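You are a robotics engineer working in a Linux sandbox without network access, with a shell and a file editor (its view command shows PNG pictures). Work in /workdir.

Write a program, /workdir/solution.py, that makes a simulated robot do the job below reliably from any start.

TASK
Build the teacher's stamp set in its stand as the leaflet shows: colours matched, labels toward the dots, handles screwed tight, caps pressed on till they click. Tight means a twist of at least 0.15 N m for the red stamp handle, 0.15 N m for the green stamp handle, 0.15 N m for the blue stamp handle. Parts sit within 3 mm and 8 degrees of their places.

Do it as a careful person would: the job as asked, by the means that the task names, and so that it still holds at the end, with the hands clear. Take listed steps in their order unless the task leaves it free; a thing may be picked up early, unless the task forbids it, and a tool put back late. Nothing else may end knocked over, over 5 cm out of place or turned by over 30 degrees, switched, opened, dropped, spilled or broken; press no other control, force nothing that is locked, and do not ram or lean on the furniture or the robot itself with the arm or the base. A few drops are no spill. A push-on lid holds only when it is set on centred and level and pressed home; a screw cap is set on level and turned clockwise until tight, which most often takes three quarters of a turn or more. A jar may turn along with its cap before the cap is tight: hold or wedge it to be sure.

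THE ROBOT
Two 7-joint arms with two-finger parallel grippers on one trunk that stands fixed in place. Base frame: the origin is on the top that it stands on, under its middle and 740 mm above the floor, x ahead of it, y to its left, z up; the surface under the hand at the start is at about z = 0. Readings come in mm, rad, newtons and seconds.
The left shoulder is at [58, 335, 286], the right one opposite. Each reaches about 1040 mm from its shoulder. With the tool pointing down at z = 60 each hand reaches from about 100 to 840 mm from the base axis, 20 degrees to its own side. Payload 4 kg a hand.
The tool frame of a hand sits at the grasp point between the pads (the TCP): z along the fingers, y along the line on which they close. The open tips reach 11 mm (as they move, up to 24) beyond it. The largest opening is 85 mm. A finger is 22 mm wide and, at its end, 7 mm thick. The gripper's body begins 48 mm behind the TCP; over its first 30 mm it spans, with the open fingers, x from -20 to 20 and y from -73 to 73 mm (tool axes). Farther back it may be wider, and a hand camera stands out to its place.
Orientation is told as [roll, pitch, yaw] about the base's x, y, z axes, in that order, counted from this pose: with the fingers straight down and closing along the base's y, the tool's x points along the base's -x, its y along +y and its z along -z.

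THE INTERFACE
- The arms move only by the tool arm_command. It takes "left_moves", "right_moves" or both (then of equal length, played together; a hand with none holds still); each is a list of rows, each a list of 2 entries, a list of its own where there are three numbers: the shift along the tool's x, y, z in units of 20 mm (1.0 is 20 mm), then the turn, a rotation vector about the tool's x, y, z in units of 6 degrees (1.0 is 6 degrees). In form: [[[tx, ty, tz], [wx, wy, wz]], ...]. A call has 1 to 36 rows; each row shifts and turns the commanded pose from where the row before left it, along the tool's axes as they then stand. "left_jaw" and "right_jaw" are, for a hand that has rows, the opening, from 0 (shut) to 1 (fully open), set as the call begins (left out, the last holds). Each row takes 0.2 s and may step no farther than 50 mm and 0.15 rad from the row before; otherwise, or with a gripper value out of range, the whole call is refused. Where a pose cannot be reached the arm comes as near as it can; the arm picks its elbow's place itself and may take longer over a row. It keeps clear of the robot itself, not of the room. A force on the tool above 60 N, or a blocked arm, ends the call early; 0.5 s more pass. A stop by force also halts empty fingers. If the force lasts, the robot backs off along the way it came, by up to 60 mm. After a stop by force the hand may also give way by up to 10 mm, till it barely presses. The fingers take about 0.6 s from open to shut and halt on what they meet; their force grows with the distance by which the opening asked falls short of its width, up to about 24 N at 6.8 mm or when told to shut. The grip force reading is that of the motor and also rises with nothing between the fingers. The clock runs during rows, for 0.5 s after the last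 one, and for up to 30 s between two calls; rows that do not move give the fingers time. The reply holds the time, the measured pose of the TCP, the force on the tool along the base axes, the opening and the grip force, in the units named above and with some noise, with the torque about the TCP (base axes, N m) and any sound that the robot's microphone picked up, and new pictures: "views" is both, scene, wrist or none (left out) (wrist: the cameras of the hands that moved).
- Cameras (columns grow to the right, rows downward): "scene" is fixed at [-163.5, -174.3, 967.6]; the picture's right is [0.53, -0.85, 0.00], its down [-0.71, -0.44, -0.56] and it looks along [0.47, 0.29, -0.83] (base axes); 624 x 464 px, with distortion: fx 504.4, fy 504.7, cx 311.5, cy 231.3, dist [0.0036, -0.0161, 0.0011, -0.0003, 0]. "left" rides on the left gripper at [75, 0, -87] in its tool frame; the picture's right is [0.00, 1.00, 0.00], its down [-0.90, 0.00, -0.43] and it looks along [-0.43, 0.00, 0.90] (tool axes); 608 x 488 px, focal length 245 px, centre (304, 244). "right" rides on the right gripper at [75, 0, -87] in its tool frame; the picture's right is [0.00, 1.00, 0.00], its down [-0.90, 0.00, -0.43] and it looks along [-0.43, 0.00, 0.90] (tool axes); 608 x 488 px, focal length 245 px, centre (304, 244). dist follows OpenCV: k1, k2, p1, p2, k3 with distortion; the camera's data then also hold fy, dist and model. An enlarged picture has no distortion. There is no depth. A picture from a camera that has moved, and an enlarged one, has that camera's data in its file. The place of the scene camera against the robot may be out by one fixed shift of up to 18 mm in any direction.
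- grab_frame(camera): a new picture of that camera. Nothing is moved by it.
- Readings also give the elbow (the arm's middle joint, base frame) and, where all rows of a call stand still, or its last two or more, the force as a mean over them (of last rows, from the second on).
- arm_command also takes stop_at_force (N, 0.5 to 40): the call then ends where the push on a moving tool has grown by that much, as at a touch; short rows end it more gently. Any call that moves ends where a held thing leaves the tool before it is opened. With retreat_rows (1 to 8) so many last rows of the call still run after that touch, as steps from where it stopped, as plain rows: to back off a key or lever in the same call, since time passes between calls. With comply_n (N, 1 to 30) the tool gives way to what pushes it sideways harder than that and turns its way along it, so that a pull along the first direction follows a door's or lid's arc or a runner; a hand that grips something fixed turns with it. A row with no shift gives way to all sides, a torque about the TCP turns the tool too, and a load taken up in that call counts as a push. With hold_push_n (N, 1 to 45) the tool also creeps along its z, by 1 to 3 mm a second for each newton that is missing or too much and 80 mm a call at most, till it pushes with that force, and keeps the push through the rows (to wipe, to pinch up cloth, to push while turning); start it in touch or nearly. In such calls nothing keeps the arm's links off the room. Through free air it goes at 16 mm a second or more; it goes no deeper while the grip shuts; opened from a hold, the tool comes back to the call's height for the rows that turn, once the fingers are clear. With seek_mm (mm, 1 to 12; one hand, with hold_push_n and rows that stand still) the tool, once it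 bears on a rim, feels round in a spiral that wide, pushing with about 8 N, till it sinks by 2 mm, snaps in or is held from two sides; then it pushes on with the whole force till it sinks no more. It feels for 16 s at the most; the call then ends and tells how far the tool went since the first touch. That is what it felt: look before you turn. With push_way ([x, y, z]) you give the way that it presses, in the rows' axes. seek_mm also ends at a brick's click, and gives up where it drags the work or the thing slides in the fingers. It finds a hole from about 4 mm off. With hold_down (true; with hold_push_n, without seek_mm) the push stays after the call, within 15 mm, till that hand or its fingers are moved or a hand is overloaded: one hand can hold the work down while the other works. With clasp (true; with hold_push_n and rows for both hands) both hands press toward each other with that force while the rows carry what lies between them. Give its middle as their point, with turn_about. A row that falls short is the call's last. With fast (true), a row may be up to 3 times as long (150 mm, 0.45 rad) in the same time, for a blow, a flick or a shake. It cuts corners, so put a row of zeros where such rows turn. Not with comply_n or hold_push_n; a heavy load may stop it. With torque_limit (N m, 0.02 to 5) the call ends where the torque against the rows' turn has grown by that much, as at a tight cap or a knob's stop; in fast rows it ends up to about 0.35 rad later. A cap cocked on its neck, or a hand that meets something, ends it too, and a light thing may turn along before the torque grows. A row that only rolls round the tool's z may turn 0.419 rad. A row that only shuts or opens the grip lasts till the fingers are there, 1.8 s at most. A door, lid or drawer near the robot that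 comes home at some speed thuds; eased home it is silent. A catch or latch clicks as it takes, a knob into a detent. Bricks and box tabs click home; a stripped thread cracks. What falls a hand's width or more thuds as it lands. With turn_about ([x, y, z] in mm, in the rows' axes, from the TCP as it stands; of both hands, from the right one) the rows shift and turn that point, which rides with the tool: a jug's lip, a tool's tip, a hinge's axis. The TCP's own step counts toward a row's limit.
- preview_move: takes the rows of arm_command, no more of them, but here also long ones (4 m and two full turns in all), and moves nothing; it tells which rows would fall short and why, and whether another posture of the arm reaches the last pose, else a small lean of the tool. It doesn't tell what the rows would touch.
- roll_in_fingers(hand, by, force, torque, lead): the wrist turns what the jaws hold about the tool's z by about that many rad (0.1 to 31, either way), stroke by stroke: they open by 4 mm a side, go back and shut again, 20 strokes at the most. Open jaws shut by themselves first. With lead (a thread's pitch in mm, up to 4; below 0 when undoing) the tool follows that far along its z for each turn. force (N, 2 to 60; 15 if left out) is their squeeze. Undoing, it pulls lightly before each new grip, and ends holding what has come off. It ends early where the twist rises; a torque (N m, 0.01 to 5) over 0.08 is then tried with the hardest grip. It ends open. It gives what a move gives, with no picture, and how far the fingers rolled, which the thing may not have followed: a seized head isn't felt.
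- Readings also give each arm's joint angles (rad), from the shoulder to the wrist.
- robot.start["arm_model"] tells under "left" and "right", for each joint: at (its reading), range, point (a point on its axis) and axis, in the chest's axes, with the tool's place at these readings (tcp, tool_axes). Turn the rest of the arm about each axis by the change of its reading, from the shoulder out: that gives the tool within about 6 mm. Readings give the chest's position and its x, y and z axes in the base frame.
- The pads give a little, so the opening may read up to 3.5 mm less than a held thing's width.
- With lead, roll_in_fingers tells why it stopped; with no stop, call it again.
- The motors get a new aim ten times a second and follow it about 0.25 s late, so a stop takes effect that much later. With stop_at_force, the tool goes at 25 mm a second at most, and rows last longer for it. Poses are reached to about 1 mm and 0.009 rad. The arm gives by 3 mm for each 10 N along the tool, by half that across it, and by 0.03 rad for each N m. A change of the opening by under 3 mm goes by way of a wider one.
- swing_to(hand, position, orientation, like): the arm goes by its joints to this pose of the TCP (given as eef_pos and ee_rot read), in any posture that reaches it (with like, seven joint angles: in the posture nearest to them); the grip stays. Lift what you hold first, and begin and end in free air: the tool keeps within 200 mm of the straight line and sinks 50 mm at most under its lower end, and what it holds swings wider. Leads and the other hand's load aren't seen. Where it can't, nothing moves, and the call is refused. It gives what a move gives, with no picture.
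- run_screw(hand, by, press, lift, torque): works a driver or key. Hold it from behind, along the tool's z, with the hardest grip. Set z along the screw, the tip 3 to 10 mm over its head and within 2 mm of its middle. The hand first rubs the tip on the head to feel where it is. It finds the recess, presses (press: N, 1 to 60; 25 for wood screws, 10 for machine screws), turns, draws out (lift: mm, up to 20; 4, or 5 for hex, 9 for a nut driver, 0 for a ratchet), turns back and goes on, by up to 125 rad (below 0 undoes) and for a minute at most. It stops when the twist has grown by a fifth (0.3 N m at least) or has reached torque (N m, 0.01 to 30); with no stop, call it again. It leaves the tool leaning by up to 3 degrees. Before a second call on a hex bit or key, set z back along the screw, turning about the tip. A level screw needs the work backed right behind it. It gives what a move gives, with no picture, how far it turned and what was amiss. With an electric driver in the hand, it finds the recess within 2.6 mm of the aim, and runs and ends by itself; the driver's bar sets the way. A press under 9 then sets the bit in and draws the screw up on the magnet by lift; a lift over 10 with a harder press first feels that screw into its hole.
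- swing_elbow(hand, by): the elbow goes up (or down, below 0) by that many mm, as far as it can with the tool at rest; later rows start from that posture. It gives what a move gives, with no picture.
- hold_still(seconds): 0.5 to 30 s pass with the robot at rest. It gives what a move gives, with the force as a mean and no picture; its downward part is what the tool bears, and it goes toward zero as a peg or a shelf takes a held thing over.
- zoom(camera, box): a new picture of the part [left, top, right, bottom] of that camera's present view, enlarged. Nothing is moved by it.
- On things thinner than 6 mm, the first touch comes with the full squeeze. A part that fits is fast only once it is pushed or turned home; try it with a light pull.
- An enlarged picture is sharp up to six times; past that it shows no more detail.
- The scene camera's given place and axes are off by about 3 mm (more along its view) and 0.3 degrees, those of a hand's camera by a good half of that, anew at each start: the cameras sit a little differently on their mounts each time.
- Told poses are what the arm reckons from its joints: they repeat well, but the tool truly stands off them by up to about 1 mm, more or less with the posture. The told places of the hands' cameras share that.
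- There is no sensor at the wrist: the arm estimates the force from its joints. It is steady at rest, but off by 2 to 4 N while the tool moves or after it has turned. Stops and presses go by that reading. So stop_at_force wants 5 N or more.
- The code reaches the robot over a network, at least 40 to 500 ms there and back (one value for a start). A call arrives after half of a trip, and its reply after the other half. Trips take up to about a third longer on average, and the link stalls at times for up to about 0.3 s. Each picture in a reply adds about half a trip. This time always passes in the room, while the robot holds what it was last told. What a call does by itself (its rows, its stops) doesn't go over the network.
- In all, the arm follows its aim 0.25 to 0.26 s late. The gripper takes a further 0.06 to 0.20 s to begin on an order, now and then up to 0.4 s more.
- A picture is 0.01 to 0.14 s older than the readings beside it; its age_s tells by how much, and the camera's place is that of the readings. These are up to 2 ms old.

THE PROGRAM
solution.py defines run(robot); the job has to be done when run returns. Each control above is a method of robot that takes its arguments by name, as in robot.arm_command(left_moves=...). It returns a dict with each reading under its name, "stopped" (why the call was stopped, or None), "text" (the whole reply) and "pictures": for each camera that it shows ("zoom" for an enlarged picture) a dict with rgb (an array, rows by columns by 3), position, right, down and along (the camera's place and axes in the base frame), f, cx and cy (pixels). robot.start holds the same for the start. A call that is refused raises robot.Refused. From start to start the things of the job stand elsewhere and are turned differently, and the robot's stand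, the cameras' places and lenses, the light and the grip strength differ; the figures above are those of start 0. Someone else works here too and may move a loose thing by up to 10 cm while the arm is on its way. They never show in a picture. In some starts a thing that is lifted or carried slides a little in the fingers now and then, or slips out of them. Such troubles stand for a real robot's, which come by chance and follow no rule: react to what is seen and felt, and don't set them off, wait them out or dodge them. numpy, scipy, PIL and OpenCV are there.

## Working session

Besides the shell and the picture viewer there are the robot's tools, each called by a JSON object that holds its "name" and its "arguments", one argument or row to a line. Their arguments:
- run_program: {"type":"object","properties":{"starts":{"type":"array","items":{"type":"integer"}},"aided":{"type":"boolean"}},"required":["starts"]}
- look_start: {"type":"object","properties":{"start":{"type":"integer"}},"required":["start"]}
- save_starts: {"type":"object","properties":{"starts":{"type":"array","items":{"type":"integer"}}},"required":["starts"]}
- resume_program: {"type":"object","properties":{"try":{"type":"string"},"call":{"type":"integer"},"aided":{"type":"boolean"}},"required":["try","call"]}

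Start 0 reads:
clock: 0.0
left_eef_pos: [431.4, 605.0, 292.6]
left_ee_rot: [0.0, 0.001, -0.002]
left_contact_force: [0.0, 0.0, 0.0]
left_moment: [0.0, 0.0, 0.0]
left_opening: 85.1
left_grasp_force: 0.0
left_joint angles: [-0.426, 0.386, 0.318, 1.436, -0.12, 1.34, -2.391]
left_elbow: [202.9, 401.1, 675.1]
right_eef_pos: [370.8, 62.4, 227.8]
right_ee_rot: [0.002, 0.0, 0.002]
right_contact_force: [0.0, 0.0, 0.0]
right_moment: [0.0, 0.0, 0.0]
right_opening: 85.1
right_grasp_force: 0.1
right_joint angles: [0.887, 0.517, -0.017, 1.428, 0.009, 1.196, 2.238]
right_elbow: [195.1, -172.0, 651.8]
chest position: [0.0, 0.2, 285.8]
chest axes: [[1.0, 0.0004, 0.0], [-0.0004, 1.0, 0.0], [0.0, 0.0, 1.0]]
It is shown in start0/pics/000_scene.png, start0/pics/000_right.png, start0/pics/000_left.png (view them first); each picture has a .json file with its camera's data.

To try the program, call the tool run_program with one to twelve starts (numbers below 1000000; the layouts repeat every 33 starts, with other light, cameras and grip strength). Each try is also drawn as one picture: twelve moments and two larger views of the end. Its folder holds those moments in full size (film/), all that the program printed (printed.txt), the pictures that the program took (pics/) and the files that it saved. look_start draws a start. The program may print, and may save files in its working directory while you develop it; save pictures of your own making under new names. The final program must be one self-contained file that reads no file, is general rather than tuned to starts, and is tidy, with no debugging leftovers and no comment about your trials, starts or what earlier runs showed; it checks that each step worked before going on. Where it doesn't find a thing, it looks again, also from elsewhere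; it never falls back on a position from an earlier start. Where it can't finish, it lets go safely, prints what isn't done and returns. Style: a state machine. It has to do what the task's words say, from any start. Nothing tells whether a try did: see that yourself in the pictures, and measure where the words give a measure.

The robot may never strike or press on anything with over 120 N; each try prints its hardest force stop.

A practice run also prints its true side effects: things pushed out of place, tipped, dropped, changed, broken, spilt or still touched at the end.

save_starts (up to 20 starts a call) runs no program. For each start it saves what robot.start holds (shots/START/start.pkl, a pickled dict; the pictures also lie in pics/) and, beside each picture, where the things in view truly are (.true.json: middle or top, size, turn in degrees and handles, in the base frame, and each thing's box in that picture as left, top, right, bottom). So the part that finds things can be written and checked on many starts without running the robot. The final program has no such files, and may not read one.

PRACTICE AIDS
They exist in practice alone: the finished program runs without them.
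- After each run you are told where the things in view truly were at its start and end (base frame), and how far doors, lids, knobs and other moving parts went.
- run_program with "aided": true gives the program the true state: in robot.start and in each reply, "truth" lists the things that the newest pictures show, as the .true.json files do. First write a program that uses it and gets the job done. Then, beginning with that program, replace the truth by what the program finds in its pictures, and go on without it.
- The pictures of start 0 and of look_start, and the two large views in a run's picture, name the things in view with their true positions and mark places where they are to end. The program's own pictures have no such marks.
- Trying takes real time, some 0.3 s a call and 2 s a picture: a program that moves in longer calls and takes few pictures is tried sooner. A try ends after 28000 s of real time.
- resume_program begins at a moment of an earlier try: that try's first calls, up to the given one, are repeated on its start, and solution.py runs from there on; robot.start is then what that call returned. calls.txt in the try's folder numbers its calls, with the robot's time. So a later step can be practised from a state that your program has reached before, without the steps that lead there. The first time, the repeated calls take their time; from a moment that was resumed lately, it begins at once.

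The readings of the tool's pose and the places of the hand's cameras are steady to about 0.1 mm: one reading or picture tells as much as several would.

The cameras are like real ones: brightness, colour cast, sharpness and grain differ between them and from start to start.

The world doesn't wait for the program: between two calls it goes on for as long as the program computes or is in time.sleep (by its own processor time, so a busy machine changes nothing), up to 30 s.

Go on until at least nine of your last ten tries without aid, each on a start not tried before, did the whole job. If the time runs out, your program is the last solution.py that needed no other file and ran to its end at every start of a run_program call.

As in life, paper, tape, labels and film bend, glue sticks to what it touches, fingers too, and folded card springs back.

```bash
cd /workdir; ls -laR . | head -50; cat start0/pics/*.json; nproc; free -g; python3 -V
```

```text
.:
total 16
drwxr-xr-x  4 agent agent 4096 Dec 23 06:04 .
drwxr-xr-x 22 root  root  4096 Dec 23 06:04 ..
drwxr-xr-x  2 agent agent 4096 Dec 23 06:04 pics
drwxr-xr-x  3 agent agent 4096 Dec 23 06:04 start0

./pics:
total 8
drwxr-xr-x 2 agent agent 4096 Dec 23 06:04 .
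drwxr-xr-x 4 agent agent 4096 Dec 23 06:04 ..

./start0:
total 12
drwxr-xr-x 3 agent agent 4096 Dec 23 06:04 .
drwxr-xr-x 4 agent agent 4096 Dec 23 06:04 ..
drwxr-xr-x 2 agent agent 4096 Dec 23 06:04 pics

./start0/pics:
total 1292
drwxr-xr-x 2 agent agent   4096 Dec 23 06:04 .
drwxr-xr-x 3 agent agent   4096 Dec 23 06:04 ..
-rw-r--r-- 1 agent agent    190 Jan  1  1970 000_left.json
-rw-r--r-- 1 agent agent 437572 Jan  1  1970 000_left.png
-rw-r--r-- 1 agent agent    191 Jan  1  1970 000_right.json
-rw-r--r-- 1 agent agent 443168 Jan  1  1970 000_right.png
-rw-r--r-- 1 agent agent    275 Jan  1  1970 000_scene.json
-rw-r--r-- 1 agent agent 416419 Jan  1  1970 000_scene.png
{"position": [356.3, 604.9, 381.1], "right": [0.002, 1.0, 0.0008], "down": [0.9025, -0.0021, 0.4308], "along": [0.4308, -0.0001, -0.9025], "f": 244.8, "cx": 304.0, "cy": 244.0, "age_s": 0.1}{"position": [295.1, 61.9, 315.5], "right": [-0.0011, 1.0, 0.0014], "down": [0.9019, 0.0003, 0.4322], "along": [0.4322, 0.0017, -0.9018], "f": 244.8, "cx": 304.0, "cy": 244.0, "age_s": 0.113}{"position": [-163.5, -174.3, 967.6], "right": [0.5276, -0.8495, 0.0], "down": [-0.7059, -0.4385, -0.5562], "along": [0.4725, 0.2935, -0.831], "f": 504.4, "cx": 311.5, "cy": 231.3, "fy": 504.7, "dist": [0.0036, -0.0161, 0.0011, -0.0003, 0], "model": "radial", "age_s": 0.086}2
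               total        used        free      shared  buff/cache   available
Mem:               3           0           3           0           0           3
Swap:              0           0           0
Python 3.13.15
```

View /workdir/start0/pics/000_scene.png

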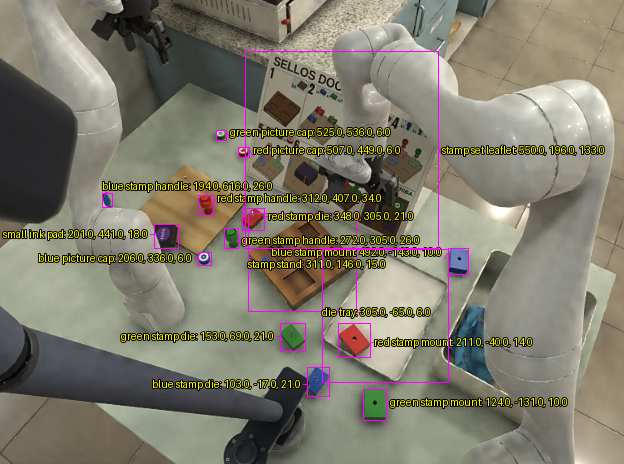

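View /workdir/start0/pics/000_right.png

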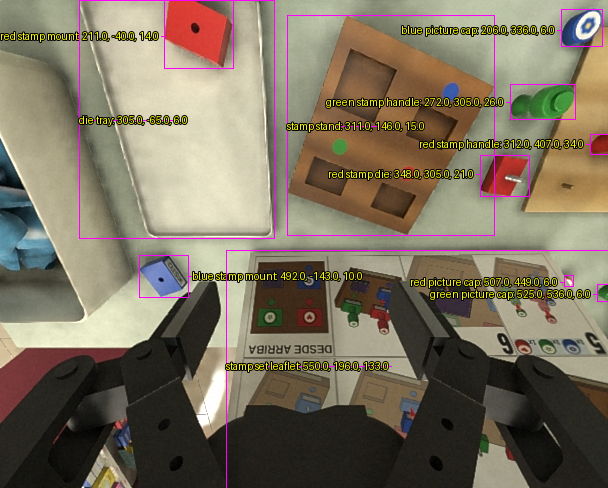

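View /workdir/start0/pics/000_left.png

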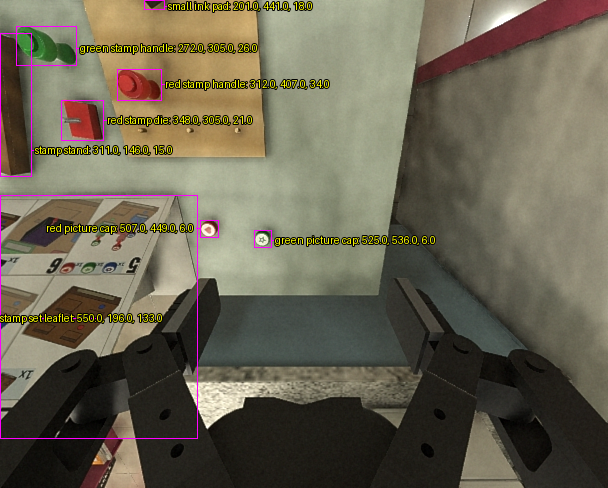

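{"name": "save_starts", "arguments": {
  "starts": [0,1,2,3,4,5,6,7,8,9,10,11,12,13,14,15,16,17,18,19]
}}

```text
shots/0: start.pkl, pics/000_scene.true.json, pics/000_right.true.json, pics/000_left.true.json
shots/1: start.pkl, pics/000_scene.true.json, pics/000_right.true.json, pics/000_left.true.json
shots/2: start.pkl, pics/000_scene.true.json, pics/000_right.true.json, pics/000_left.true.json
shots/3: start.pkl, pics/000_scene.true.json, pics/000_right.true.json, pics/000_left.true.json
shots/4: start.pkl, pics/000_scene.true.json, pics/000_right.true.json, pics/000_left.true.json
shots/5: start.pkl, pics/000_scene.true.json, pics/000_right.true.json, pics/000_left.true.json
shots/6: start.pkl, pics/000_scene.true.json, pics/000_right.true.json, pics/000_left.true.json
shots/7: start.pkl, pics/000_scene.true.json, pics/000_right.true.json, pics/000_left.true.json
shots/8: start.pkl, pics/000_scene.true.json, pics/000_right.true.json, pics/000_left.true.json
shots/9: start.pkl, pics/000_scene.true.json, pics/000_right.true.json, pics/000_left.true.json
shots/10: start.pkl, pics/000_scene.true.json, pics/000_right.true.json, pics/000_left.true.json
shots/11: start.pkl, pics/000_scene.true.json, pics/000_right.true.json, pics/000_left.true.json
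shots/12: start.pkl, pics/000_scene.true.json, pics/000_right.true.json, pics/000_left.true.json
shots/13: start.pkl, pics/000_scene.true.json, pics/000_right.true.json, pics/000_left.true.json
shots/14: start.pkl, pics/000_scene.true.json, pics/000_right.true.json, pics/000_left.true.json
shots/15: start.pkl, pics/000_scene.true.json, pics/000_right.true.json, pics/000_left.true.json
shots/16: start.pkl, pics/000_scene.true.json, pics/000_right.true.json, pics/000_left.true.json
shots/17: start.pkl, pics/000_scene.true.json, pics/000_right.true.json, pics/000_left.true.json
shots/18: start.pkl, pics/000_scene.true.json, pics/000_right.true.json, pics/000_left.true.json
shots/19: start.pkl, pics/000_scene.true.json, pics/000_right.true.json, pics/000_left.true.json
```

```bash
cd /workdir; ls -R shots | head -30; cat shots/0/pics/*scene.true.json; python3 -c "
import pickle
d=pickle.load(open('shots/0/start.pkl','rb'))
for k,v in d.items():
    if k!='pictures': print(k,v)
for k,v in d['pictures'].items(): print(k,{a:b for a,b in v.items() if a!='rgb'})
"; pip list 2>/dev/null; which gcc g++ cc
```

```text
shots:
0
1
10
11
12
13
14
15
16
17
18
19
2
3
4
5
6
7
8
9

shots/0:
pics
start.pkl

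shots/0/pics:
000_left.json
000_left.png
000_left.true.json
{"time_s": 0.0, "things": [{"name": "stamp stand", "centre": [311.0, 146.0, 15.0], "size": [160.0, 170.0, 30.0], "yaw": -110.0, "tilt": 0, "foot_top_z": [0.0, 30.0], "box": [248, 213, 356, 311]}, {"name": "red stamp die", "centre": [348.0, 305.0, 21.0], "size": [44.0, 30.0, 41.0], "yaw": -8.0, "tilt": 0, "foot_top_z": [0.0, 41.0], "box": [242, 208, 264, 230]}, {"name": "red stamp mount", "centre": [211.0, -40.0, 14.0], "size": [52.0, 38.0, 19.0], "yaw": -112.0, "tilt": 0, "foot_top_z": [4.0, 23.0], "box": [338, 323, 370, 357]}, {"name": "green stamp die", "centre": [153.0, 69.0, 21.0], "size": [44.0, 30.0, 41.0], "yaw": -109.0, "tilt": 0, "foot_top_z": [0.0, 41.0], "box": [280, 323, 305, 351]}, {"name": "green stamp mount", "centre": [124.0, -131.0, 10.0], "size": [52.0, 38.0, 19.0], "yaw": -150.0, "tilt": 0, "foot_top_z": [0.0, 19.0], "box": [363, 389, 386, 420]}, {"name": "blue stamp die", "centre": [103.0, -17.0, 21.0], "size": [44.0, 30.0, 41.0], "yaw": 176.0, "tilt": 0, "foot_top_z": [0.0, 41.0], "box": [307, 367, 329, 396]}, {"name": "blue stamp mount", "centre": [492.0, -143.0, 10.0], "size": [52.0, 38.0, 19.0], "yaw": -159.0, "tilt": 0, "foot_top_z": [0.0, 19.0], "box": [448, 248, 468, 274]}, {"name": "small ink pad", "centre": [201.0, 441.0, 18.0], "size": [48.0, 48.0, 22.0], "yaw": 29.0, "tilt": 14, "foot_top_z": [0.0, 37.0], "box": [154, 224, 178, 248]}, {"name": "red stamp handle", "centre": [312.0, 407.0, 34.0], "size": [29.0, 29.0, 52.0], "yaw": 16.0, "tilt": 0, "foot_top_z": [8.0, 60.0], "box": [198, 195, 213, 215]}, {"name": "red picture cap", "centre": [507.0, 449.0, 6.0], "size": [26.0, 26.0, 12.0], "yaw": -9.0, "tilt": 0, "foot_top_z": [0.0, 12.0], "box": [238, 147, 249, 157]}, {"name": "green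 stamp handle", "centre": [272.0, 305.0, 26.0], "size": [29.0, 29.0, 52.0], "yaw": 0.0, "tilt": 0, "foot_top_z": [0.0, 52.0], "box": [224, 228, 238, 248]}, {"name": "green picture cap", "centre": [525.0, 536.0, 6.0], "size": [26.0, 26.0, 12.0], "yaw": 137.0, "tilt": 0, "foot_top_z": [0.0, 12.0], "box": [216, 130, 226, 140]}, {"name": "blue stamp handle", "centre": [194.0, 616.0, 26.0], "size": [29.0, 29.0, 52.0], "yaw": -119.0, "tilt": 0, "foot_top_z": [0.0, 52.0], "box": [102, 193, 112, 207]}, {"name": "blue picture cap", "centre": [206.0, 336.0, 6.0], "size": [26.0, 26.0, 12.0], "yaw": 123.0, "tilt": 0, "foot_top_z": [0.0, 12.0], "box": [198, 252, 211, 265]}, {"name": "stamp set leaflet", "centre": [550.0, 196.0, 133.0], "size": [420.0, 193.0, 265.0], "yaw": -89.0, "tilt": 0, "foot_top_z": [0.0, 265.0], "box": [245, 51, 438, 248]}, {"name": "die tray", "centre": [305.0, -65.0, 6.0], "size": [250.0, 170.0, 12.0], "yaw": 0.0, "tilt": 0, "foot_top_z": [0.0, 12.0], "box": [322, 249, 448, 382]}]}stopped None
text clock: 0.0
left_eef_pos: [431.4, 605.0, 292.6]
left_ee_rot: [0.0, 0.001, -0.002]
left_contact_force: [0.0, 0.0, 0.0]
left_moment: [0.0, 0.0, 0.0]
left_opening: 85.1
left_grasp_force: 0.0
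left_joint angles: [-0.426, 0.386, 0.318, 1.436, -0.12, 1.34, -2.391]
left_elbow: [202.9, 401.1, 675.1]
right_eef_pos: [370.8, 62.4, 227.8]
right_ee_rot: [0.002, 0.0, 0.002]
right_contact_force: [0.0, 0.0, 0.0]
right_moment: [0.0, 0.0, 0.0]
right_opening: 85.1
right_grasp_force: 0.1
right_joint angles: [0.887, 0.517, -0.017, 1.428, 0.009, 1.196, 2.238]
right_elbow: [195.1, -172.0, 651.8]
chest position: [0.0, 0.2, 285.8]
chest axes: [[1.0, 0.0004, 0.0], [-0.0004, 1.0, 0.0], [0.0, 0.0, 1.0]]
clock 0.0
left_eef_pos [431.4, 605.0, 292.6]
left_ee_rot [0.0, 0.001, -0.002]
left_contact_force [0.0, 0.0, 0.0]
left_moment [0.0, 0.0, 0.0]
left_opening 85.1
left_grasp_force 0.0
left_joint angles [-0.426, 0.386, 0.318, 1.436, -0.12, 1.34, -2.391]
left_elbow [202.9, 401.1, 675.1]
right_eef_pos [370.8, 62.4, 227.8]
right_ee_rot [0.002, 0.0, 0.002]
right_contact_force [0.0, 0.0, 0.0]
right_moment [0.0, 0.0, 0.0]
right_opening 85.1
right_grasp_force 0.1
right_joint angles [0.887, 0.517, -0.017, 1.428, 0.009, 1.196, 2.238]
right_elbow [195.1, -172.0, 651.8]
chest position [0.0, 0.2, 285.8]
chest axes [[1.0, 0.0004, 0.0], [-0.0004, 1.0, 0.0], [0.0, 0.0, 1.0]]
arm_model {'left': {'at': [-0.42534, 0.38589, 0.318, 1.43571, -0.12025, 1.33954, -2.3911], 'range': [[-3.05433, 3.05433], [-2.19911, 2.19911], [-3.05433, 3.05433], [0.03491, 2.53073], [-3.05433, 3.05433], [-2.04204, 2.04204], [-3.05433, 3.05433]], 'point': [[60.0, 330.0, -128.3], [57.8, 334.9, 0.0], [127.3, 373.4, 194.9], [203.6, 401.3, 389.1], [356.3, 534.7, 340.5], [431.9, 604.8, 316.2], [431.8, 604.8, 148.8]], 'axis': [[0.0, 0.0, -1.0], [-0.4127, 0.9109, 0.0], [0.3428, 0.1553, 0.9265], [-0.6559, 0.7456, 0.1177], [0.7126, 0.663, -0.2295], [-0.681, 0.7323, 0.001], [-0.0009, 0.0005, -1.0]], 'slides': [False, False, False, False, False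, False, False], 'tcp': [431.7, 604.9, 6.7], 'tool_axes': [[-1.0, 0.0013, 0.0009], [0.0013, 1.0, 0.0005], [-0.0009, 0.0005, -1.0]]}, 'right': {'at': [0.88698, 0.51627, -0.01693, 1.42785, 0.00873, 1.19642, 2.23838], 'range': [[-3.05433, 3.05433], [-2.19911, 2.19911], [-3.05433, 3.05433], [0.03491, 2.53073], [-3.05433, 3.05433], [-2.04204, 2.04204], [-3.05433, 3.05433]], 'point': [[60.0, -330.0, -128.3], [64.2, -333.4, 0.0], [134.7, -256.9, 183.0], [195.3, -172.4, 366.0], [310.2, -15.9, 290.0], [371.0, 61.8, 251.4], [370.9, 62.1, 83.9]], 'axis': [[0.0, 0.0, 1.0], [-0.7752, 0.6317, 0.0], [-0.3119, -0.3827, -0.8696], [-0.7844, 0.6202, 0.0083], [-0.5751, -0.7323, 0.3647], [-0.7864, 0.6178, 0.0002], [-0.0005, -0.0009, 1.0]], 'slides': [False, False, False, False, False, False, False], 'tcp': [371.0, 62.2, -58.1], 'tool_axes': [[-1.0, -0.0017, -0.0005], [-0.0017, 1.0, 0.0009], [0.0005, 0.0009, -1.0]]}}
scene {'position': array([-163.5, -174.3,  967.6]), 'right': array([ 0.5276, -0.8495,  0.    ]), 'down': array([-0.7059, -0.4385, -0.5562]), 'along': array([ 0.4725,  0.2935, -0.831 ]), 'f': 504.4, 'cx': 311.5, 'cy': 231.3, 'fy': 504.7, 'dist': array([ 0.0036, -0.0161,  0.0011, -0.0003,  0.    ]), 'model': 'radial', 'age_s': 0.086}
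right {'position': array([295.1,  61.9, 315.5]), 'right': array([-0.0011,  1.    ,  0.0014]), 'down': array([9.019e-01, 3.000e-04, 4.322e-01]), 'along': array([ 0.4322,  0.0017, -0.9018]), 'f': 244.8, 'cx': 304.0, 'cy': 244.0, 'age_s': 0.113}
left {'position': array([356.3, 604.9, 381.1]), 'right': array([2.e-03, 1.e+00, 8.e-04]), 'down': array([ 0.9025, -0.0021,  0.4308]), 'along': array([ 4.308e-01, -1.000e-04, -9.025e-01]), 'f': 244.8, 'cx': 304.0, 'cy': 244.0, 'age_s': 0.1}which: no gcc in (/usr/local/sbin:/usr/local/bin:/usr/sbin:/usr/bin:/sbin:/bin)
which: no g++ in (/usr/local/sbin:/usr/local/bin:/usr/sbin:/usr/bin:/sbin:/bin)
which: no cc in (/usr/local/sbin:/usr/local/bin:/usr/sbin:/usr/bin:/sbin:/bin)
```

```bash
cd /workdir; python3 -c "
import sys, pkgutil
print(sorted(m.name for m in pkgutil.iter_modules() if 'site-packages' in str(m.module_finder.path)))
import cv2, numpy, scipy; print(cv2.__version__, numpy.__version__, scipy.__version__)
"
cat > mont.py <<'E'
import sys
from PIL import Image
def mont(files,out,cols=3,scale=1.0):
    ims=[Image.open(f).convert('RGB') for f in files]
    w=int(max(i.width for i in ims)*scale); h=int(max(i.height for i in ims)*scale)
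    rows=(len(ims)+cols-1)//cols
    M=Image.new('RGB',(w*cols,h*rows))
    for k,i in enumerate(ims):
        M.paste(i.resize((int(i.width*scale),int(i.height*scale)),Image.LANCZOS),((k%cols)*w,(k//cols)*h))
    M.save(out)
if __name__=='__main__':
    mont(sys.argv[4:],sys.argv[1],int(sys.argv[2]),float(sys.argv[3]))
E
mkdir -p v; python3 mont.py v/a.png 3 1 shots/{0,1,2,3,4,5,6,7,8}/pics/000_scene.png
```

```text
['OpenGL', 'PIL', 'absl', 'etils', 'fsspec', 'glfw', 'importlib_resources', 'mujoco', 'numpy', 'scipy', 'typing_extensions', 'zipp']
4.12.0 2.3.5 1.16.1
```

View /workdir/v/a.png

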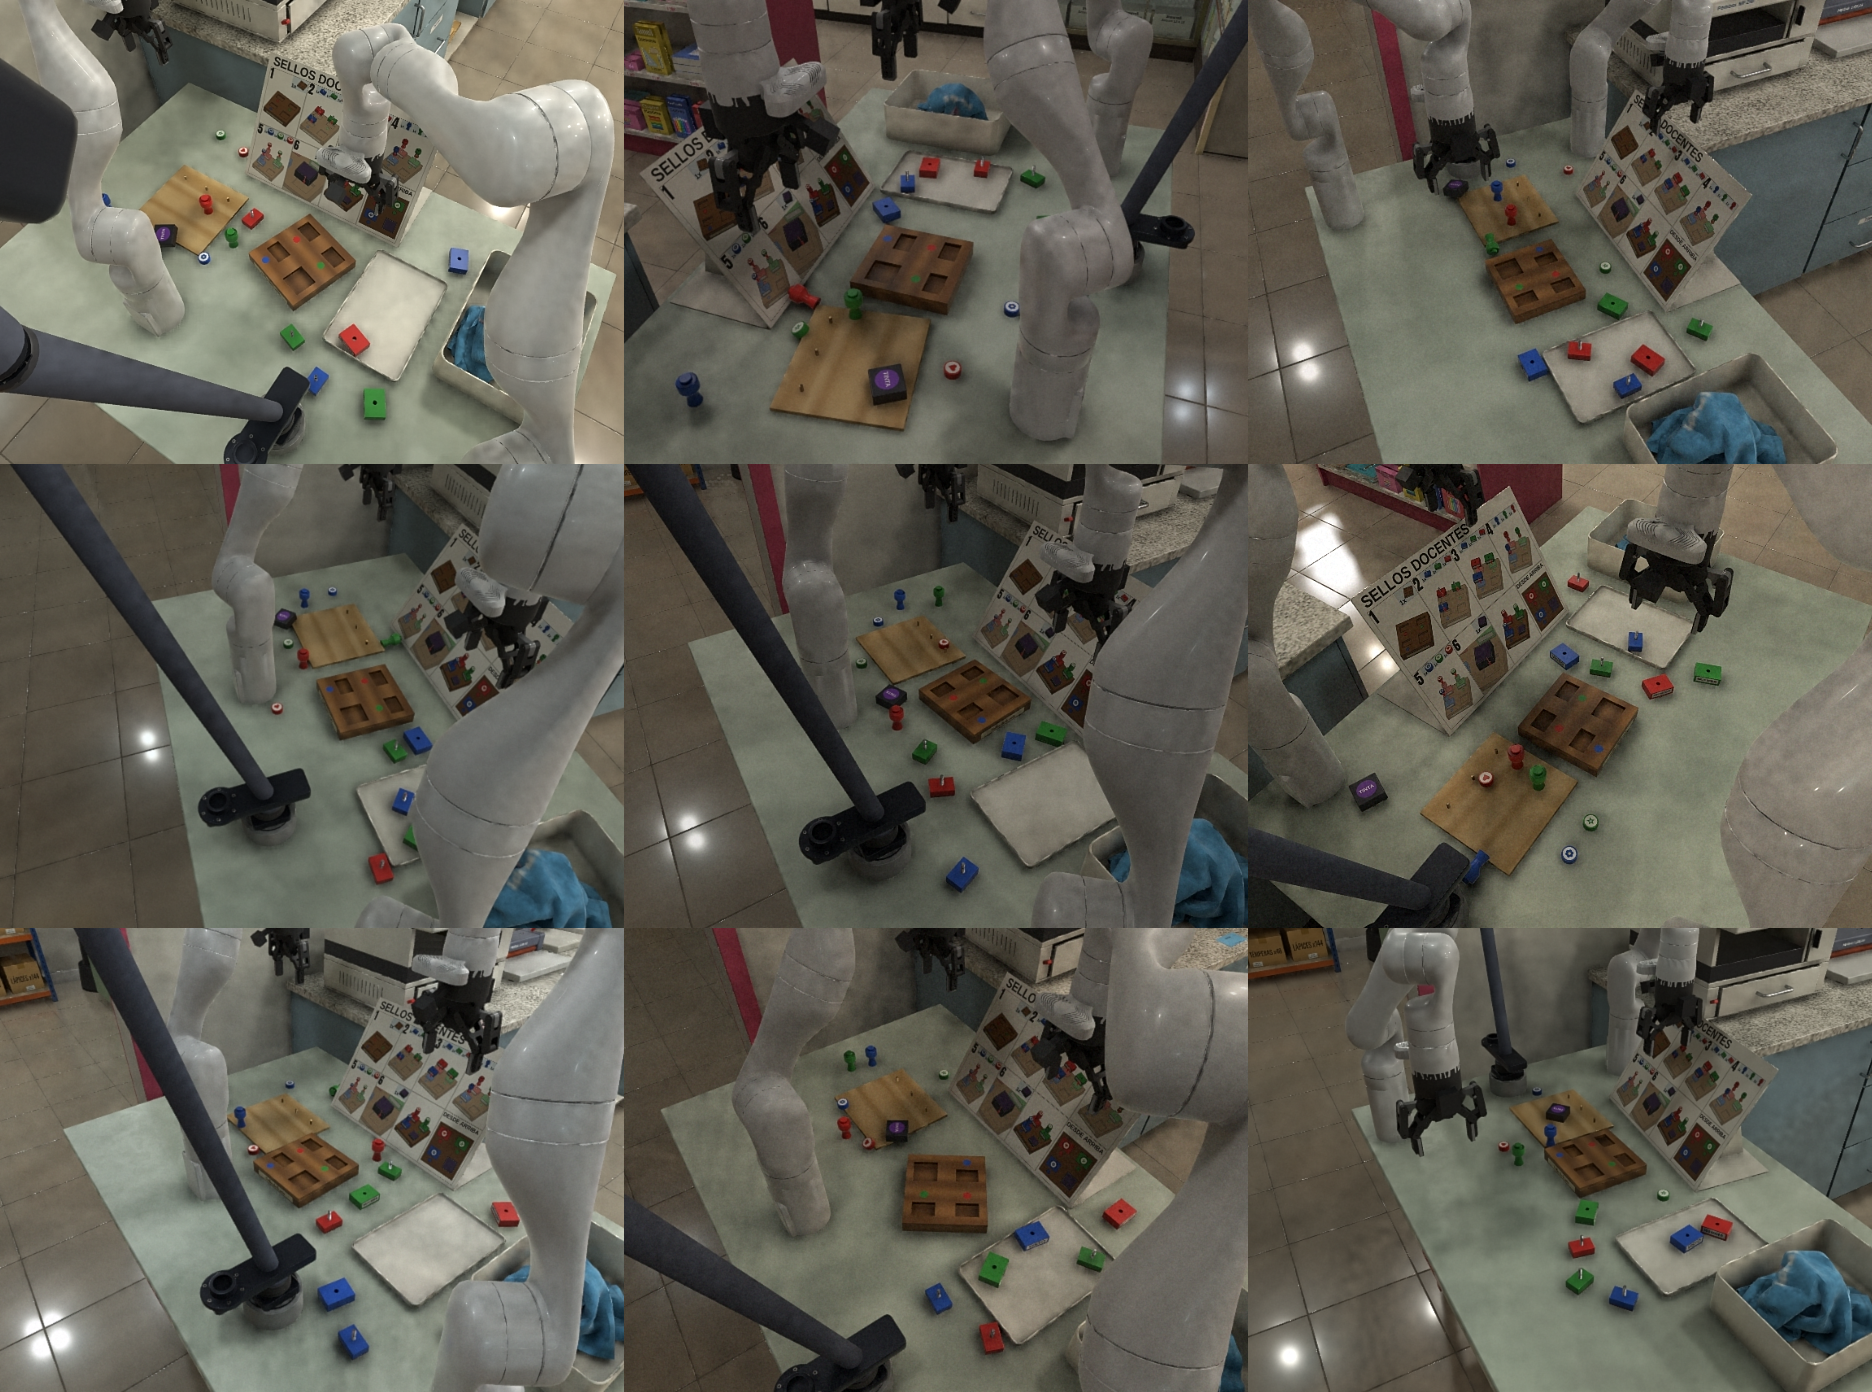

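{"name": "save_starts", "arguments": {
  "starts": [20,21,22,23,24,25,26,27,28,29,30,31,32,33,34,35,36,37,38,39]
}}

```text
shots/20: start.pkl, pics/000_scene.true.json, pics/000_right.true.json, pics/000_left.true.json
shots/21: start.pkl, pics/000_scene.true.json, pics/000_right.true.json, pics/000_left.true.json
shots/22: start.pkl, pics/000_scene.true.json, pics/000_right.true.json, pics/000_left.true.json
shots/23: start.pkl, pics/000_scene.true.json, pics/000_right.true.json, pics/000_left.true.json
shots/24: start.pkl, pics/000_scene.true.json, pics/000_right.true.json, pics/000_left.true.json
shots/25: start.pkl, pics/000_scene.true.json, pics/000_right.true.json, pics/000_left.true.json
shots/26: start.pkl, pics/000_scene.true.json, pics/000_right.true.json, pics/000_left.true.json
shots/27: start.pkl, pics/000_scene.true.json, pics/000_right.true.json, pics/000_left.true.json
shots/28: start.pkl, pics/000_scene.true.json, pics/000_right.true.json, pics/000_left.true.json
shots/29: start.pkl, pics/000_scene.true.json, pics/000_right.true.json, pics/000_left.true.json
shots/30: start.pkl, pics/000_scene.true.json, pics/000_right.true.json, pics/000_left.true.json
shots/31: start.pkl, pics/000_scene.true.json, pics/000_right.true.json, pics/000_left.true.json
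shots/32: start.pkl, pics/000_scene.true.json, pics/000_right.true.json, pics/000_left.true.json
shots/33: start.pkl, pics/000_scene.true.json, pics/000_right.true.json, pics/000_left.true.json
shots/34: start.pkl, pics/000_scene.true.json, pics/000_right.true.json, pics/000_left.true.json
shots/35: start.pkl, pics/000_scene.true.json, pics/000_right.true.json, pics/000_left.true.json
shots/36: start.pkl, pics/000_scene.true.json, pics/000_right.true.json, pics/000_left.true.json
shots/37: start.pkl, pics/000_scene.true.json, pics/000_right.true.json, pics/000_left.true.json
shots/38: start.pkl, pics/000_scene.true.json, pics/000_right.true.json, pics/000_left.true.json
shots/39: start.pkl, pics/000_scene.true.json, pics/000_right.true.json, pics/000_left.true.json
```

```bash
cd /workdir; cat > tr.py <<'E'
import json,glob,pickle
def truth(s):
    T={}
    for c in ('scene','left','right'):
        try: d=json.load(open(f'shots/{s}/pics/000_{c}.true.json'))
        except FileNotFoundError: continue
        for t in d['things']: T.setdefault(t['name'],t)
    return T
def start(s): return pickle.load(open(f'shots/{s}/start.pkl','rb'))
E
python3 -c "
from tr import *
import numpy as np
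names=set()
for s in range(40):
    T=truth(s); names|=set(T)
    d=start(s)
    print(s,'L',d['left_eef_pos'],d['left_ee_rot'],'R',d['right_eef_pos'],d['right_ee_rot'],'chest',d['chest position'],'cam',d['pictures']['scene']['position'], d['pictures']['scene']['rgb'].shape,d['pictures']['left']['f'],len(T))
    for n in ('stamp stand','stamp set leaflet','die tray'):
        if n in T: print('     ',n,T[n]['centre'],T[n]['yaw'],T[n]['size'],end='')
    print()
print(names)
"
```

```text
0 L [431.4, 605.0, 292.6] [0.0, 0.001, -0.002] R [370.8, 62.4, 227.8] [0.002, 0.0, 0.002] chest [0.0, 0.2, 285.8] cam [-163.5 -174.3  967.6] (464, 624, 3) 244.8 16
      stamp stand [311.0, 146.0, 15.0] -110.0 [160.0, 170.0, 30.0]      stamp set leaflet [550.0, 196.0, 133.0] -89.0 [420.0, 193.0, 265.0]      die tray [305.0, -65.0, 6.0] 0.0 [250.0, 170.0, 12.0]
1 L [406.8, 360.2, 300.3] [0.0, -0.002, -0.002] R [375.3, 19.6, 339.7] [0.0, 0.0, 0.0] chest [0.2, -0.1, 285.8] cam [ 45.2 837.2 704. ] (464, 624, 3) 244.8 16
      stamp stand [324.0, 125.0, 15.0] 91.0 [160.0, 170.0, 30.0]      stamp set leaflet [590.0, 110.0, 133.0] -90.0 [420.0, 193.0, 265.0]
2 L [442.0, 316.8, 312.4] [0.0, -0.002, 0.0] R [440.9, -133.3, 317.0] [0.0, 0.0, -0.003] chest [-0.0, -0.0, 285.8] cam [1278.7 -357.3 1002.8] (464, 624, 3) 244.8 16
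      stamp stand [456.0, -5.0, 15.0] -90.0 [160.0, 170.0, 30.0]      stamp set leaflet [437.0, 303.0, 133.0] 0.0 [420.0, 193.0, 265.0]
3 L [450.1, 602.6, 247.0] [0.0, 0.0, 0.002] R [376.2, 3.2, 290.5] [0.0, 0.0, 0.0] chest [-0.1, -0.1, 285.8] cam [ -62.8 -413.   822.3] (464, 624, 3) 244.8 16
      stamp stand [276.0, 207.0, 15.0] -91.0 [160.0, 170.0, 30.0]      die tray [299.0, -72.0, 6.0] 1.0 [250.0, 170.0, 12.0]
4 L [402.3, 480.8, 303.2] [0.0, 0.0, 0.0] R [376.1, 19.0, 265.7] [0.0, 0.0, 0.002] chest [-0.0, 0.1, 285.8] cam [-166.1 -430.5  746.7] (464, 624, 3) 244.8 16
      stamp stand [323.0, 211.0, 15.0] 9.0 [160.0, 170.0, 30.0]      stamp set leaflet [545.0, 199.0, 133.0] -91.0 [420.0, 193.0, 265.0]      die tray [305.0, -65.0, 6.0] 0.0 [250.0, 170.0, 12.0]
5 L [516.6, 355.5, 286.2] [0.002, 0.0, -0.002] R [447.7, -105.4, 320.8] [0.0, 0.002, -0.002] chest [0.2, -0.0, 285.8] cam [ -90.6 -275.4  804.2] (464, 624, 3) 244.8 16
      stamp stand [415.0, 7.0, 15.0] 1.0 [160.0, 170.0, 30.0]      stamp set leaflet [469.0, 291.0, 133.0] 0.0 [420.0, 193.0, 265.0]
6 L [451.5, 601.9, 302.3] [0.0, 0.0, 0.0] R [376.1, 19.7, 335.8] [0.002, -0.002, 0.0] chest [0.1, 0.0, 285.9] cam [-242.3 -436.2  699.1] (464, 624, 3) 244.8 16
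      stamp stand [243.0, 245.0, 15.0] -86.0 [160.0, 170.0, 30.0]      stamp set leaflet [554.0, 219.0, 133.0] -90.0 [420.0, 193.0, 265.0]      die tray [305.0, -65.0, 6.0] 0.0 [250.0, 170.0, 12.0]
7 L [519.6, 547.3, 256.0] [0.0, 0.0, 0.0] R [451.2, 89.5, 309.9] [0.001, 0.0, 0.0] chest [-0.0, 0.0, 285.7] cam [ -50.7 -261.   812.7] (464, 624, 3) 244.8 16
      stamp stand [310.0, 215.0, 15.0] 144.0 [160.0, 170.0, 30.0]      stamp set leaflet [590.0, 260.0, 133.0] -90.0 [420.0, 193.0, 265.0]
8 L [422.4, 182.5, 266.7] [0.0, 0.0, 0.0] R [498.9, -335.2, 244.5] [0.0, -0.002, 0.0] chest [-0.1, 0.1, 285.8] cam [1336.3 -572.9  848. ] (464, 624, 3) 244.8 16
      stamp stand [412.0, 21.0, 15.0] 0.0 [160.0, 170.0, 30.0]      stamp set leaflet [395.0, 280.0, 133.0] -7.0 [420.0, 193.0, 265.0]      die tray [715.0, 55.0, 6.0] 90.0 [250.0, 170.0, 12.0]
9 L [418.6, 191.3, 289.1] [0.0, 0.0, 0.002] R [431.6, -160.1, 275.5] [-0.002, -0.002, 0.0] chest [0.0, -0.0, 285.9] cam [1027.8 -207.6  852.5] (464, 624, 3) 244.8 16
      stamp stand [415.0, 30.0, 15.0] 0.0 [160.0, 170.0, 30.0]      stamp set leaflet [472.0, 297.0, 133.0] 1.0 [420.0, 193.0, 265.0]
10 L [421.0, 185.3, 352.5] [0.0, 0.0, 0.0] R [428.5, -166.7, 280.6] [0.0, -0.002, 0.002] chest [-0.1, 0.1, 285.7] cam [1126.3 -340.6  701.4] (464, 624, 3) 244.8 16
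      stamp stand [433.0, 53.0, 15.0] 18.0 [160.0, 170.0, 30.0]      stamp set leaflet [440.0, 290.0, 133.0] 0.0 [420.0, 193.0, 265.0]
11 L [397.1, 232.9, 312.4] [0.002, 0.0, 0.002] R [367.9, -77.5, 322.0] [0.0, 0.0, 0.0] chest [-0.0, 0.0, 285.8] cam [1173.6 -388.3 1195.3] (464, 624, 3) 244.8 16
      stamp stand [415.0, 30.0, 15.0] 0.0 [160.0, 170.0, 30.0]      stamp set leaflet [440.0, 290.0, 133.0] 0.0 [420.0, 193.0, 265.0]
12 L [434.5, 499.4, 340.2] [0.002, -0.002, 0.0] R [376.6, -9.0, 302.8] [0.0, 0.0, 0.0] chest [-0.0, 0.1, 285.7] cam [-256.9 -501.  1242.7] (464, 624, 3) 244.8 16
      stamp stand [222.0, 123.0, 15.0] -93.0 [160.0, 170.0, 30.0]      stamp set leaflet [490.0, 110.0, 133.0] -90.0 [420.0, 193.0, 265.0]      die tray [255.0, -165.0, 6.0] 0.0 [250.0, 170.0, 12.0]
13 L [471.6, 413.0, 277.6] [0.0, 0.0, 0.0] R [457.2, -49.2, 250.8] [0.0, -0.002, 0.0] chest [0.2, 0.3, 285.8] cam [-130.7 -356.9  879.3] (464, 624, 3) 244.8 16
      stamp stand [353.0, 149.0, 15.0] -179.0 [160.0, 170.0, 30.0]      stamp set leaflet [595.0, 157.0, 133.0] -89.0 [420.0, 193.0, 265.0]      die tray [355.0, -115.0, 6.0] 0.0 [250.0, 170.0, 12.0]
14 L [431.7, 616.4, 261.4] [0.0, 0.0, 0.0] R [376.1, 11.4, 284.7] [-0.002, -0.002, 0.002] chest [0.3, 0.0, 285.8] cam [ -16.4   82.1 1034.6] (464, 624, 3) 244.8 16
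      stamp stand [307.0, 187.0, 15.0] -91.0 [160.0, 170.0, 30.0]      stamp set leaflet [597.0, 149.0, 133.0] -90.0 [420.0, 193.0, 265.0]      die tray [355.0, -115.0, 6.0] 0.0 [250.0, 170.0, 12.0]
15 L [492.0, 400.1, 346.5] [0.0, 0.0, 0.0] R [374.9, -30.4, 338.2] [0.0, 0.0, 0.0] chest [0.1, 0.1, 285.9] cam [-211.8 -408.3  787.2] (464, 624, 3) 244.8 16
      stamp stand [204.0, 67.0, 15.0] -91.0 [160.0, 170.0, 30.0]      stamp set leaflet [490.0, 60.0, 133.0] -90.0 [420.0, 193.0, 265.0]      die tray [255.0, -215.0, 6.0] 0.0 [250.0, 170.0, 12.0]
16 L [441.1, 317.3, 347.0] [0.0, -0.002, 0.0] R [498.6, -335.6, 244.1] [0.0, 0.0, 0.0] chest [0.1, 0.2, 285.6] cam [-108.1 -345.5  763.9] (464, 624, 3) 244.8 15
      stamp stand [426.0, 6.0, 15.0] 3.0 [160.0, 170.0, 30.0]      stamp set leaflet [400.0, 291.0, 133.0] -3.0 [420.0, 193.0, 265.0]
17 L [393.2, 554.0, 320.1] [0.0, -0.002, 0.002] R [375.9, 18.1, 271.5] [0.0, 0.0, 0.0] chest [0.0, 0.1, 285.6] cam [-299.9 -424.5 1220.1] (464, 624, 3) 244.8 16
      stamp stand [252.0, 89.0, 15.0] 179.0 [160.0, 170.0, 30.0]      stamp set leaflet [549.0, 96.0, 133.0] -90.0 [420.0, 193.0, 265.0]      die tray [305.0, -165.0, 6.0] 0.0 [250.0, 170.0, 12.0]
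18 L [552.4, 270.1, 246.6] [-0.002, -0.002, 0.001] R [535.5, -91.5, 266.9] [0.002, 0.0, 0.0] chest [0.1, -0.1, 285.9] cam [1111.5 -423.7  619.6] (464, 624, 3) 244.8 16
      stamp stand [415.0, 30.0, 15.0] 0.0 [160.0, 170.0, 30.0]      stamp set leaflet [454.0, 297.0, 133.0] -1.0 [420.0, 193.0, 265.0]      die tray [715.0, 55.0, 6.0] 90.0 [250.0, 170.0, 12.0]
19 L [422.6, 182.1, 309.3] [0.0, 0.0, 0.002] R [427.6, -168.8, 308.1] [0.0, 0.0, 0.0] chest [-0.2, 0.2, 285.8] cam [1099.6 -311.6  816.4] (464, 624, 3) 244.8 16
      stamp stand [403.0, 15.0, 15.0] 1.0 [160.0, 170.0, 30.0]      stamp set leaflet [442.0, 297.0, 133.0] -2.0 [420.0, 193.0, 265.0]
20 L [371.9, -59.5, 328.2] [-0.002, -0.002, 0.002] R [456.9, -539.1, 330.9] [0.0, -0.001, 0.0] chest [-0.2, 0.1, 285.8] cam [-295.2  415.2  789. ] (464, 624, 3) 244.8 16
      stamp stand [152.0, -110.0, 15.0] -7.0 [160.0, 170.0, 30.0]      stamp set leaflet [490.0, -140.0, 133.0] -90.0 [420.0, 193.0, 265.0]
21 L [428.1, 168.3, 340.7] [0.0, 0.0, 0.0] R [490.5, -235.1, 312.1] [0.002, -0.002, -0.002] chest [-0.0, -0.2, 285.8] cam [-169.3 -379.9  762.5] (464, 624, 3) 244.8 16
      stamp stand [415.0, 30.0, 15.0] 0.0 [160.0, 170.0, 30.0]      stamp set leaflet [430.0, 302.0, 133.0] 1.0 [420.0, 193.0, 265.0]
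22 L [538.9, 69.8, 287.6] [0.0, 0.0, 0.002] R [513.4, -461.5, 324.7] [-0.002, 0.0, 0.0] chest [0.2, -0.0, 285.8] cam [-163.3 -564.9  875. ] (464, 624, 3) 244.8 16
      stamp stand [174.0, -171.0, 15.0] -89.0 [160.0, 170.0, 30.0]      stamp set leaflet [490.0, -140.0, 133.0] -90.0 [420.0, 193.0, 265.0]
23 L [447.3, 308.7, 349.7] [0.0, -0.002, 0.0] R [451.2, -89.0, 299.1] [0.0, 0.0, 0.0] chest [0.0, 0.1, 285.6] cam [1118.  -452.7  627. ] (464, 624, 3) 244.8 16
      stamp stand [413.0, 69.0, 15.0] 170.0 [160.0, 170.0, 30.0]      stamp set leaflet [416.0, 295.0, 133.0] 1.0 [420.0, 193.0, 265.0]
24 L [501.3, 210.2, 297.4] [0.0, -0.002, 0.0] R [437.0, -142.8, 328.0] [0.0, -0.002, 0.0] chest [0.0, -0.0, 285.9] cam [1053.2 -576.3  728.9] (464, 624, 3) 244.8 16
      stamp stand [516.0, 18.0, 15.0] -3.0 [160.0, 170.0, 30.0]      stamp set leaflet [420.0, 295.0, 133.0] 0.0 [420.0, 193.0, 265.0]      die tray [715.0, 55.0, 6.0] 90.0 [250.0, 170.0, 12.0]
25 L [465.1, 591.4, 281.4] [0.0, -0.002, 0.0] R [376.0, 18.3, 255.5] [0.0, 0.0, 0.0] chest [0.0, -0.1, 285.8] cam [  70.6 -635.7  316. ] (464, 624, 3) 244.8 16
      stamp stand [330.0, 185.0, 15.0] -90.0 [160.0, 170.0, 30.0]      stamp set leaflet [602.0, 167.0, 133.0] -90.0 [420.0, 193.0, 265.0]      die tray [355.0, -115.0, 6.0] 0.0 [250.0, 170.0, 12.0]
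26 L [406.1, 215.8, 346.2] [0.002, 0.005, -0.002] R [499.0, -335.4, 244.4] [0.0, 0.0, 0.0] chest [-0.1, -0.0, 285.9] cam [1103.7 -265.3  845.7] (464, 624, 3) 244.8 16
      stamp stand [415.0, 30.0, 15.0] 0.0 [160.0, 170.0, 30.0]      stamp set leaflet [461.0, 294.0, 133.0] 0.0 [420.0, 193.0, 265.0]
27 L [517.2, 434.7, 256.6] [0.0, -0.002, 0.0] R [375.9, -14.4, 295.3] [0.0, 0.0, 0.0] chest [-0.1, -0.1, 285.7] cam [-210.1 -317.6  796.7] (464, 624, 3) 244.8 16
      stamp stand [230.0, 135.0, 15.0] -90.0 [160.0, 170.0, 30.0]      stamp set leaflet [500.0, 137.0, 133.0] -89.0 [420.0, 193.0, 265.0]      die tray [255.0, -165.0, 6.0] 0.0 [250.0, 170.0, 12.0]
28 L [435.3, 149.4, 347.2] [0.0, 0.0, 0.0] R [459.2, -290.3, 308.4] [0.004, -0.003, 0.002] chest [-0.1, -0.2, 285.9] cam [ 993.6 -367.1  891.4] (464, 624, 3) 244.8 16
      stamp stand [428.0, -45.0, 15.0] 166.0 [160.0, 170.0, 30.0]      stamp set leaflet [448.0, 294.0, 133.0] 0.0 [420.0, 193.0, 265.0]
29 L [432.2, 454.3, 274.0] [0.0, 0.0, 0.0] R [372.5, 52.5, 293.6] [0.0, 0.0, 0.0] chest [0.0, 0.1, 285.8] cam [ -54.4 -285.5  903.6] (464, 624, 3) 244.8 16
      stamp stand [230.0, 185.0, 15.0] -90.0 [160.0, 170.0, 30.0]      stamp set leaflet [499.0, 149.0, 133.0] -91.0 [420.0, 193.0, 265.0]
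30 L [447.3, 608.3, 300.5] [0.0, 0.0, 0.0] R [372.9, 44.8, 265.7] [0.0, 0.002, 0.002] chest [0.0, -0.0, 286.0] cam [ -80.4 -246.5  889.4] (464, 624, 3) 244.8 16
      stamp stand [330.0, 285.0, 15.0] -90.0 [160.0, 170.0, 30.0]      die tray [355.0, -15.0, 6.0] 0.0 [250.0, 170.0, 12.0]
31 L [345.7, 535.1, 356.8] [0.002, -0.004, 0.0] R [374.9, 31.5, 344.1] [0.0, 0.0, 0.0] chest [0.0, -0.0, 285.8] cam [ -73.6 -217.5  861. ] (464, 624, 3) 244.8 16
      stamp stand [330.0, 285.0, 15.0] -90.0 [160.0, 170.0, 30.0]      die tray [355.0, -15.0, 6.0] 0.0 [250.0, 170.0, 12.0]
32 L [401.9, 223.9, 304.7] [-0.002, -0.003, 0.0] R [498.9, -335.1, 244.3] [0.0, -0.002, 0.002] chest [0.2, -0.1, 285.9] cam [ 953.9 -417.7  803.5] (464, 624, 3) 244.8 16
      stamp stand [415.0, 30.0, 15.0] 0.0 [160.0, 170.0, 30.0]      stamp set leaflet [383.0, 290.0, 133.0] 0.0 [420.0, 193.0, 265.0]
33 L [444.3, 606.9, 265.9] [0.0, 0.0, -0.002] R [371.3, 61.6, 256.9] [0.002, 0.0, 0.0] chest [-0.1, -0.0, 285.8] cam [-183.7 -221.5  930.4] (464, 624, 3) 244.8 16
      stamp stand [311.0, 146.0, 15.0] -110.0 [160.0, 170.0, 30.0]      stamp set leaflet [550.0, 196.0, 133.0] -89.0 [420.0, 193.0, 265.0]      die tray [305.0, -65.0, 6.0] 0.0 [250.0, 170.0, 12.0]
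34 L [462.5, 500.8, 316.7] [0.0, -0.002, 0.0] R [376.0, 8.6, 275.9] [0.0, 0.0, 0.0] chest [0.0, 0.1, 285.8] cam [ -73.7 1123.9  875.6] (464, 624, 3) 244.8 16
      stamp stand [324.0, 125.0, 15.0] 91.0 [160.0, 170.0, 30.0]      stamp set leaflet [590.0, 110.0, 133.0] -90.0 [420.0, 193.0, 265.0]      die tray [355.0, -165.0, 6.0] 0.0 [250.0, 170.0, 12.0]
35 L [485.6, 244.5, 252.6] [0.0, -0.002, 0.0] R [445.1, -114.9, 286.3] [0.0, 0.0, -0.002] chest [0.1, 0.0, 285.8] cam [1080.8 -216.9  769.4] (464, 624, 3) 244.8 16
      stamp stand [456.0, -5.0, 15.0] -90.0 [160.0, 170.0, 30.0]      stamp set leaflet [437.0, 303.0, 133.0] 0.0 [420.0, 193.0, 265.0]      die tray [715.0, 55.0, 6.0] 90.0 [250.0, 170.0, 12.0]
36 L [407.0, 478.0, 304.4] [0.0, 0.0, 0.002] R [452.8, 83.6, 250.5] [0.0, -0.002, 0.001] chest [-0.2, 0.0, 285.7] cam [-161.6 -256.5  911.1] (464, 624, 3) 244.8 16
      stamp stand [276.0, 207.0, 15.0] -91.0 [160.0, 170.0, 30.0]      stamp set leaflet [546.0, 231.0, 133.0] -89.0 [420.0, 193.0, 265.0]
37 L [438.9, 515.0, 293.4] [0.0, 0.002, 0.002] R [374.8, 35.5, 247.4] [0.0, 0.0, 0.0] chest [-0.0, 0.1, 285.9] cam [-231.9 -356.3  780.9] (464, 624, 3) 244.8 16
      stamp stand [323.0, 211.0, 15.0] 9.0 [160.0, 170.0, 30.0]      stamp set leaflet [545.0, 199.0, 133.0] -91.0 [420.0, 193.0, 265.0]      die tray [305.0, -65.0, 6.0] 0.0 [250.0, 170.0, 12.0]
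38 L [421.5, 183.6, 353.6] [-0.002, -0.002, -0.002] R [443.7, -120.6, 266.2] [0.0, 0.0, -0.002] chest [-0.1, -0.1, 285.7] cam [-312.4 -253.6  616.2] (464, 624, 3) 244.8 16
      stamp stand [415.0, 7.0, 15.0] 1.0 [160.0, 170.0, 30.0]      stamp set leaflet [469.0, 291.0, 133.0] 0.0 [420.0, 193.0, 265.0]
39 L [435.5, 572.7, 313.4] [0.002, 0.0, 0.0] R [372.7, 48.7, 291.3] [0.0, 0.0, 0.0] chest [0.0, 0.1, 285.8] cam [ -24.6 1027.8  703.2] (464, 624, 3) 244.8 16
      stamp stand [243.0, 245.0, 15.0] -86.0 [160.0, 170.0, 30.0]      stamp set leaflet [554.0, 219.0, 133.0] -90.0 [420.0, 193.0, 265.0]      die tray [305.0, -65.0, 6.0] 0.0 [250.0, 170.0, 12.0]
{'die tray', 'copier power switch', 'handle board', 'blue picture cap', 'blue stamp handle', 'green stamp die', 'green stamp mount', 'red stamp mount', 'red stamp die', 'blue stamp die', 'red picture cap', 'blue printed t-shirt', 'small ink pad', 'stamp stand', 'green stamp handle', 'stamp set leaflet', 'red stamp handle', 'blue stamp mount', 'green picture cap'}
```

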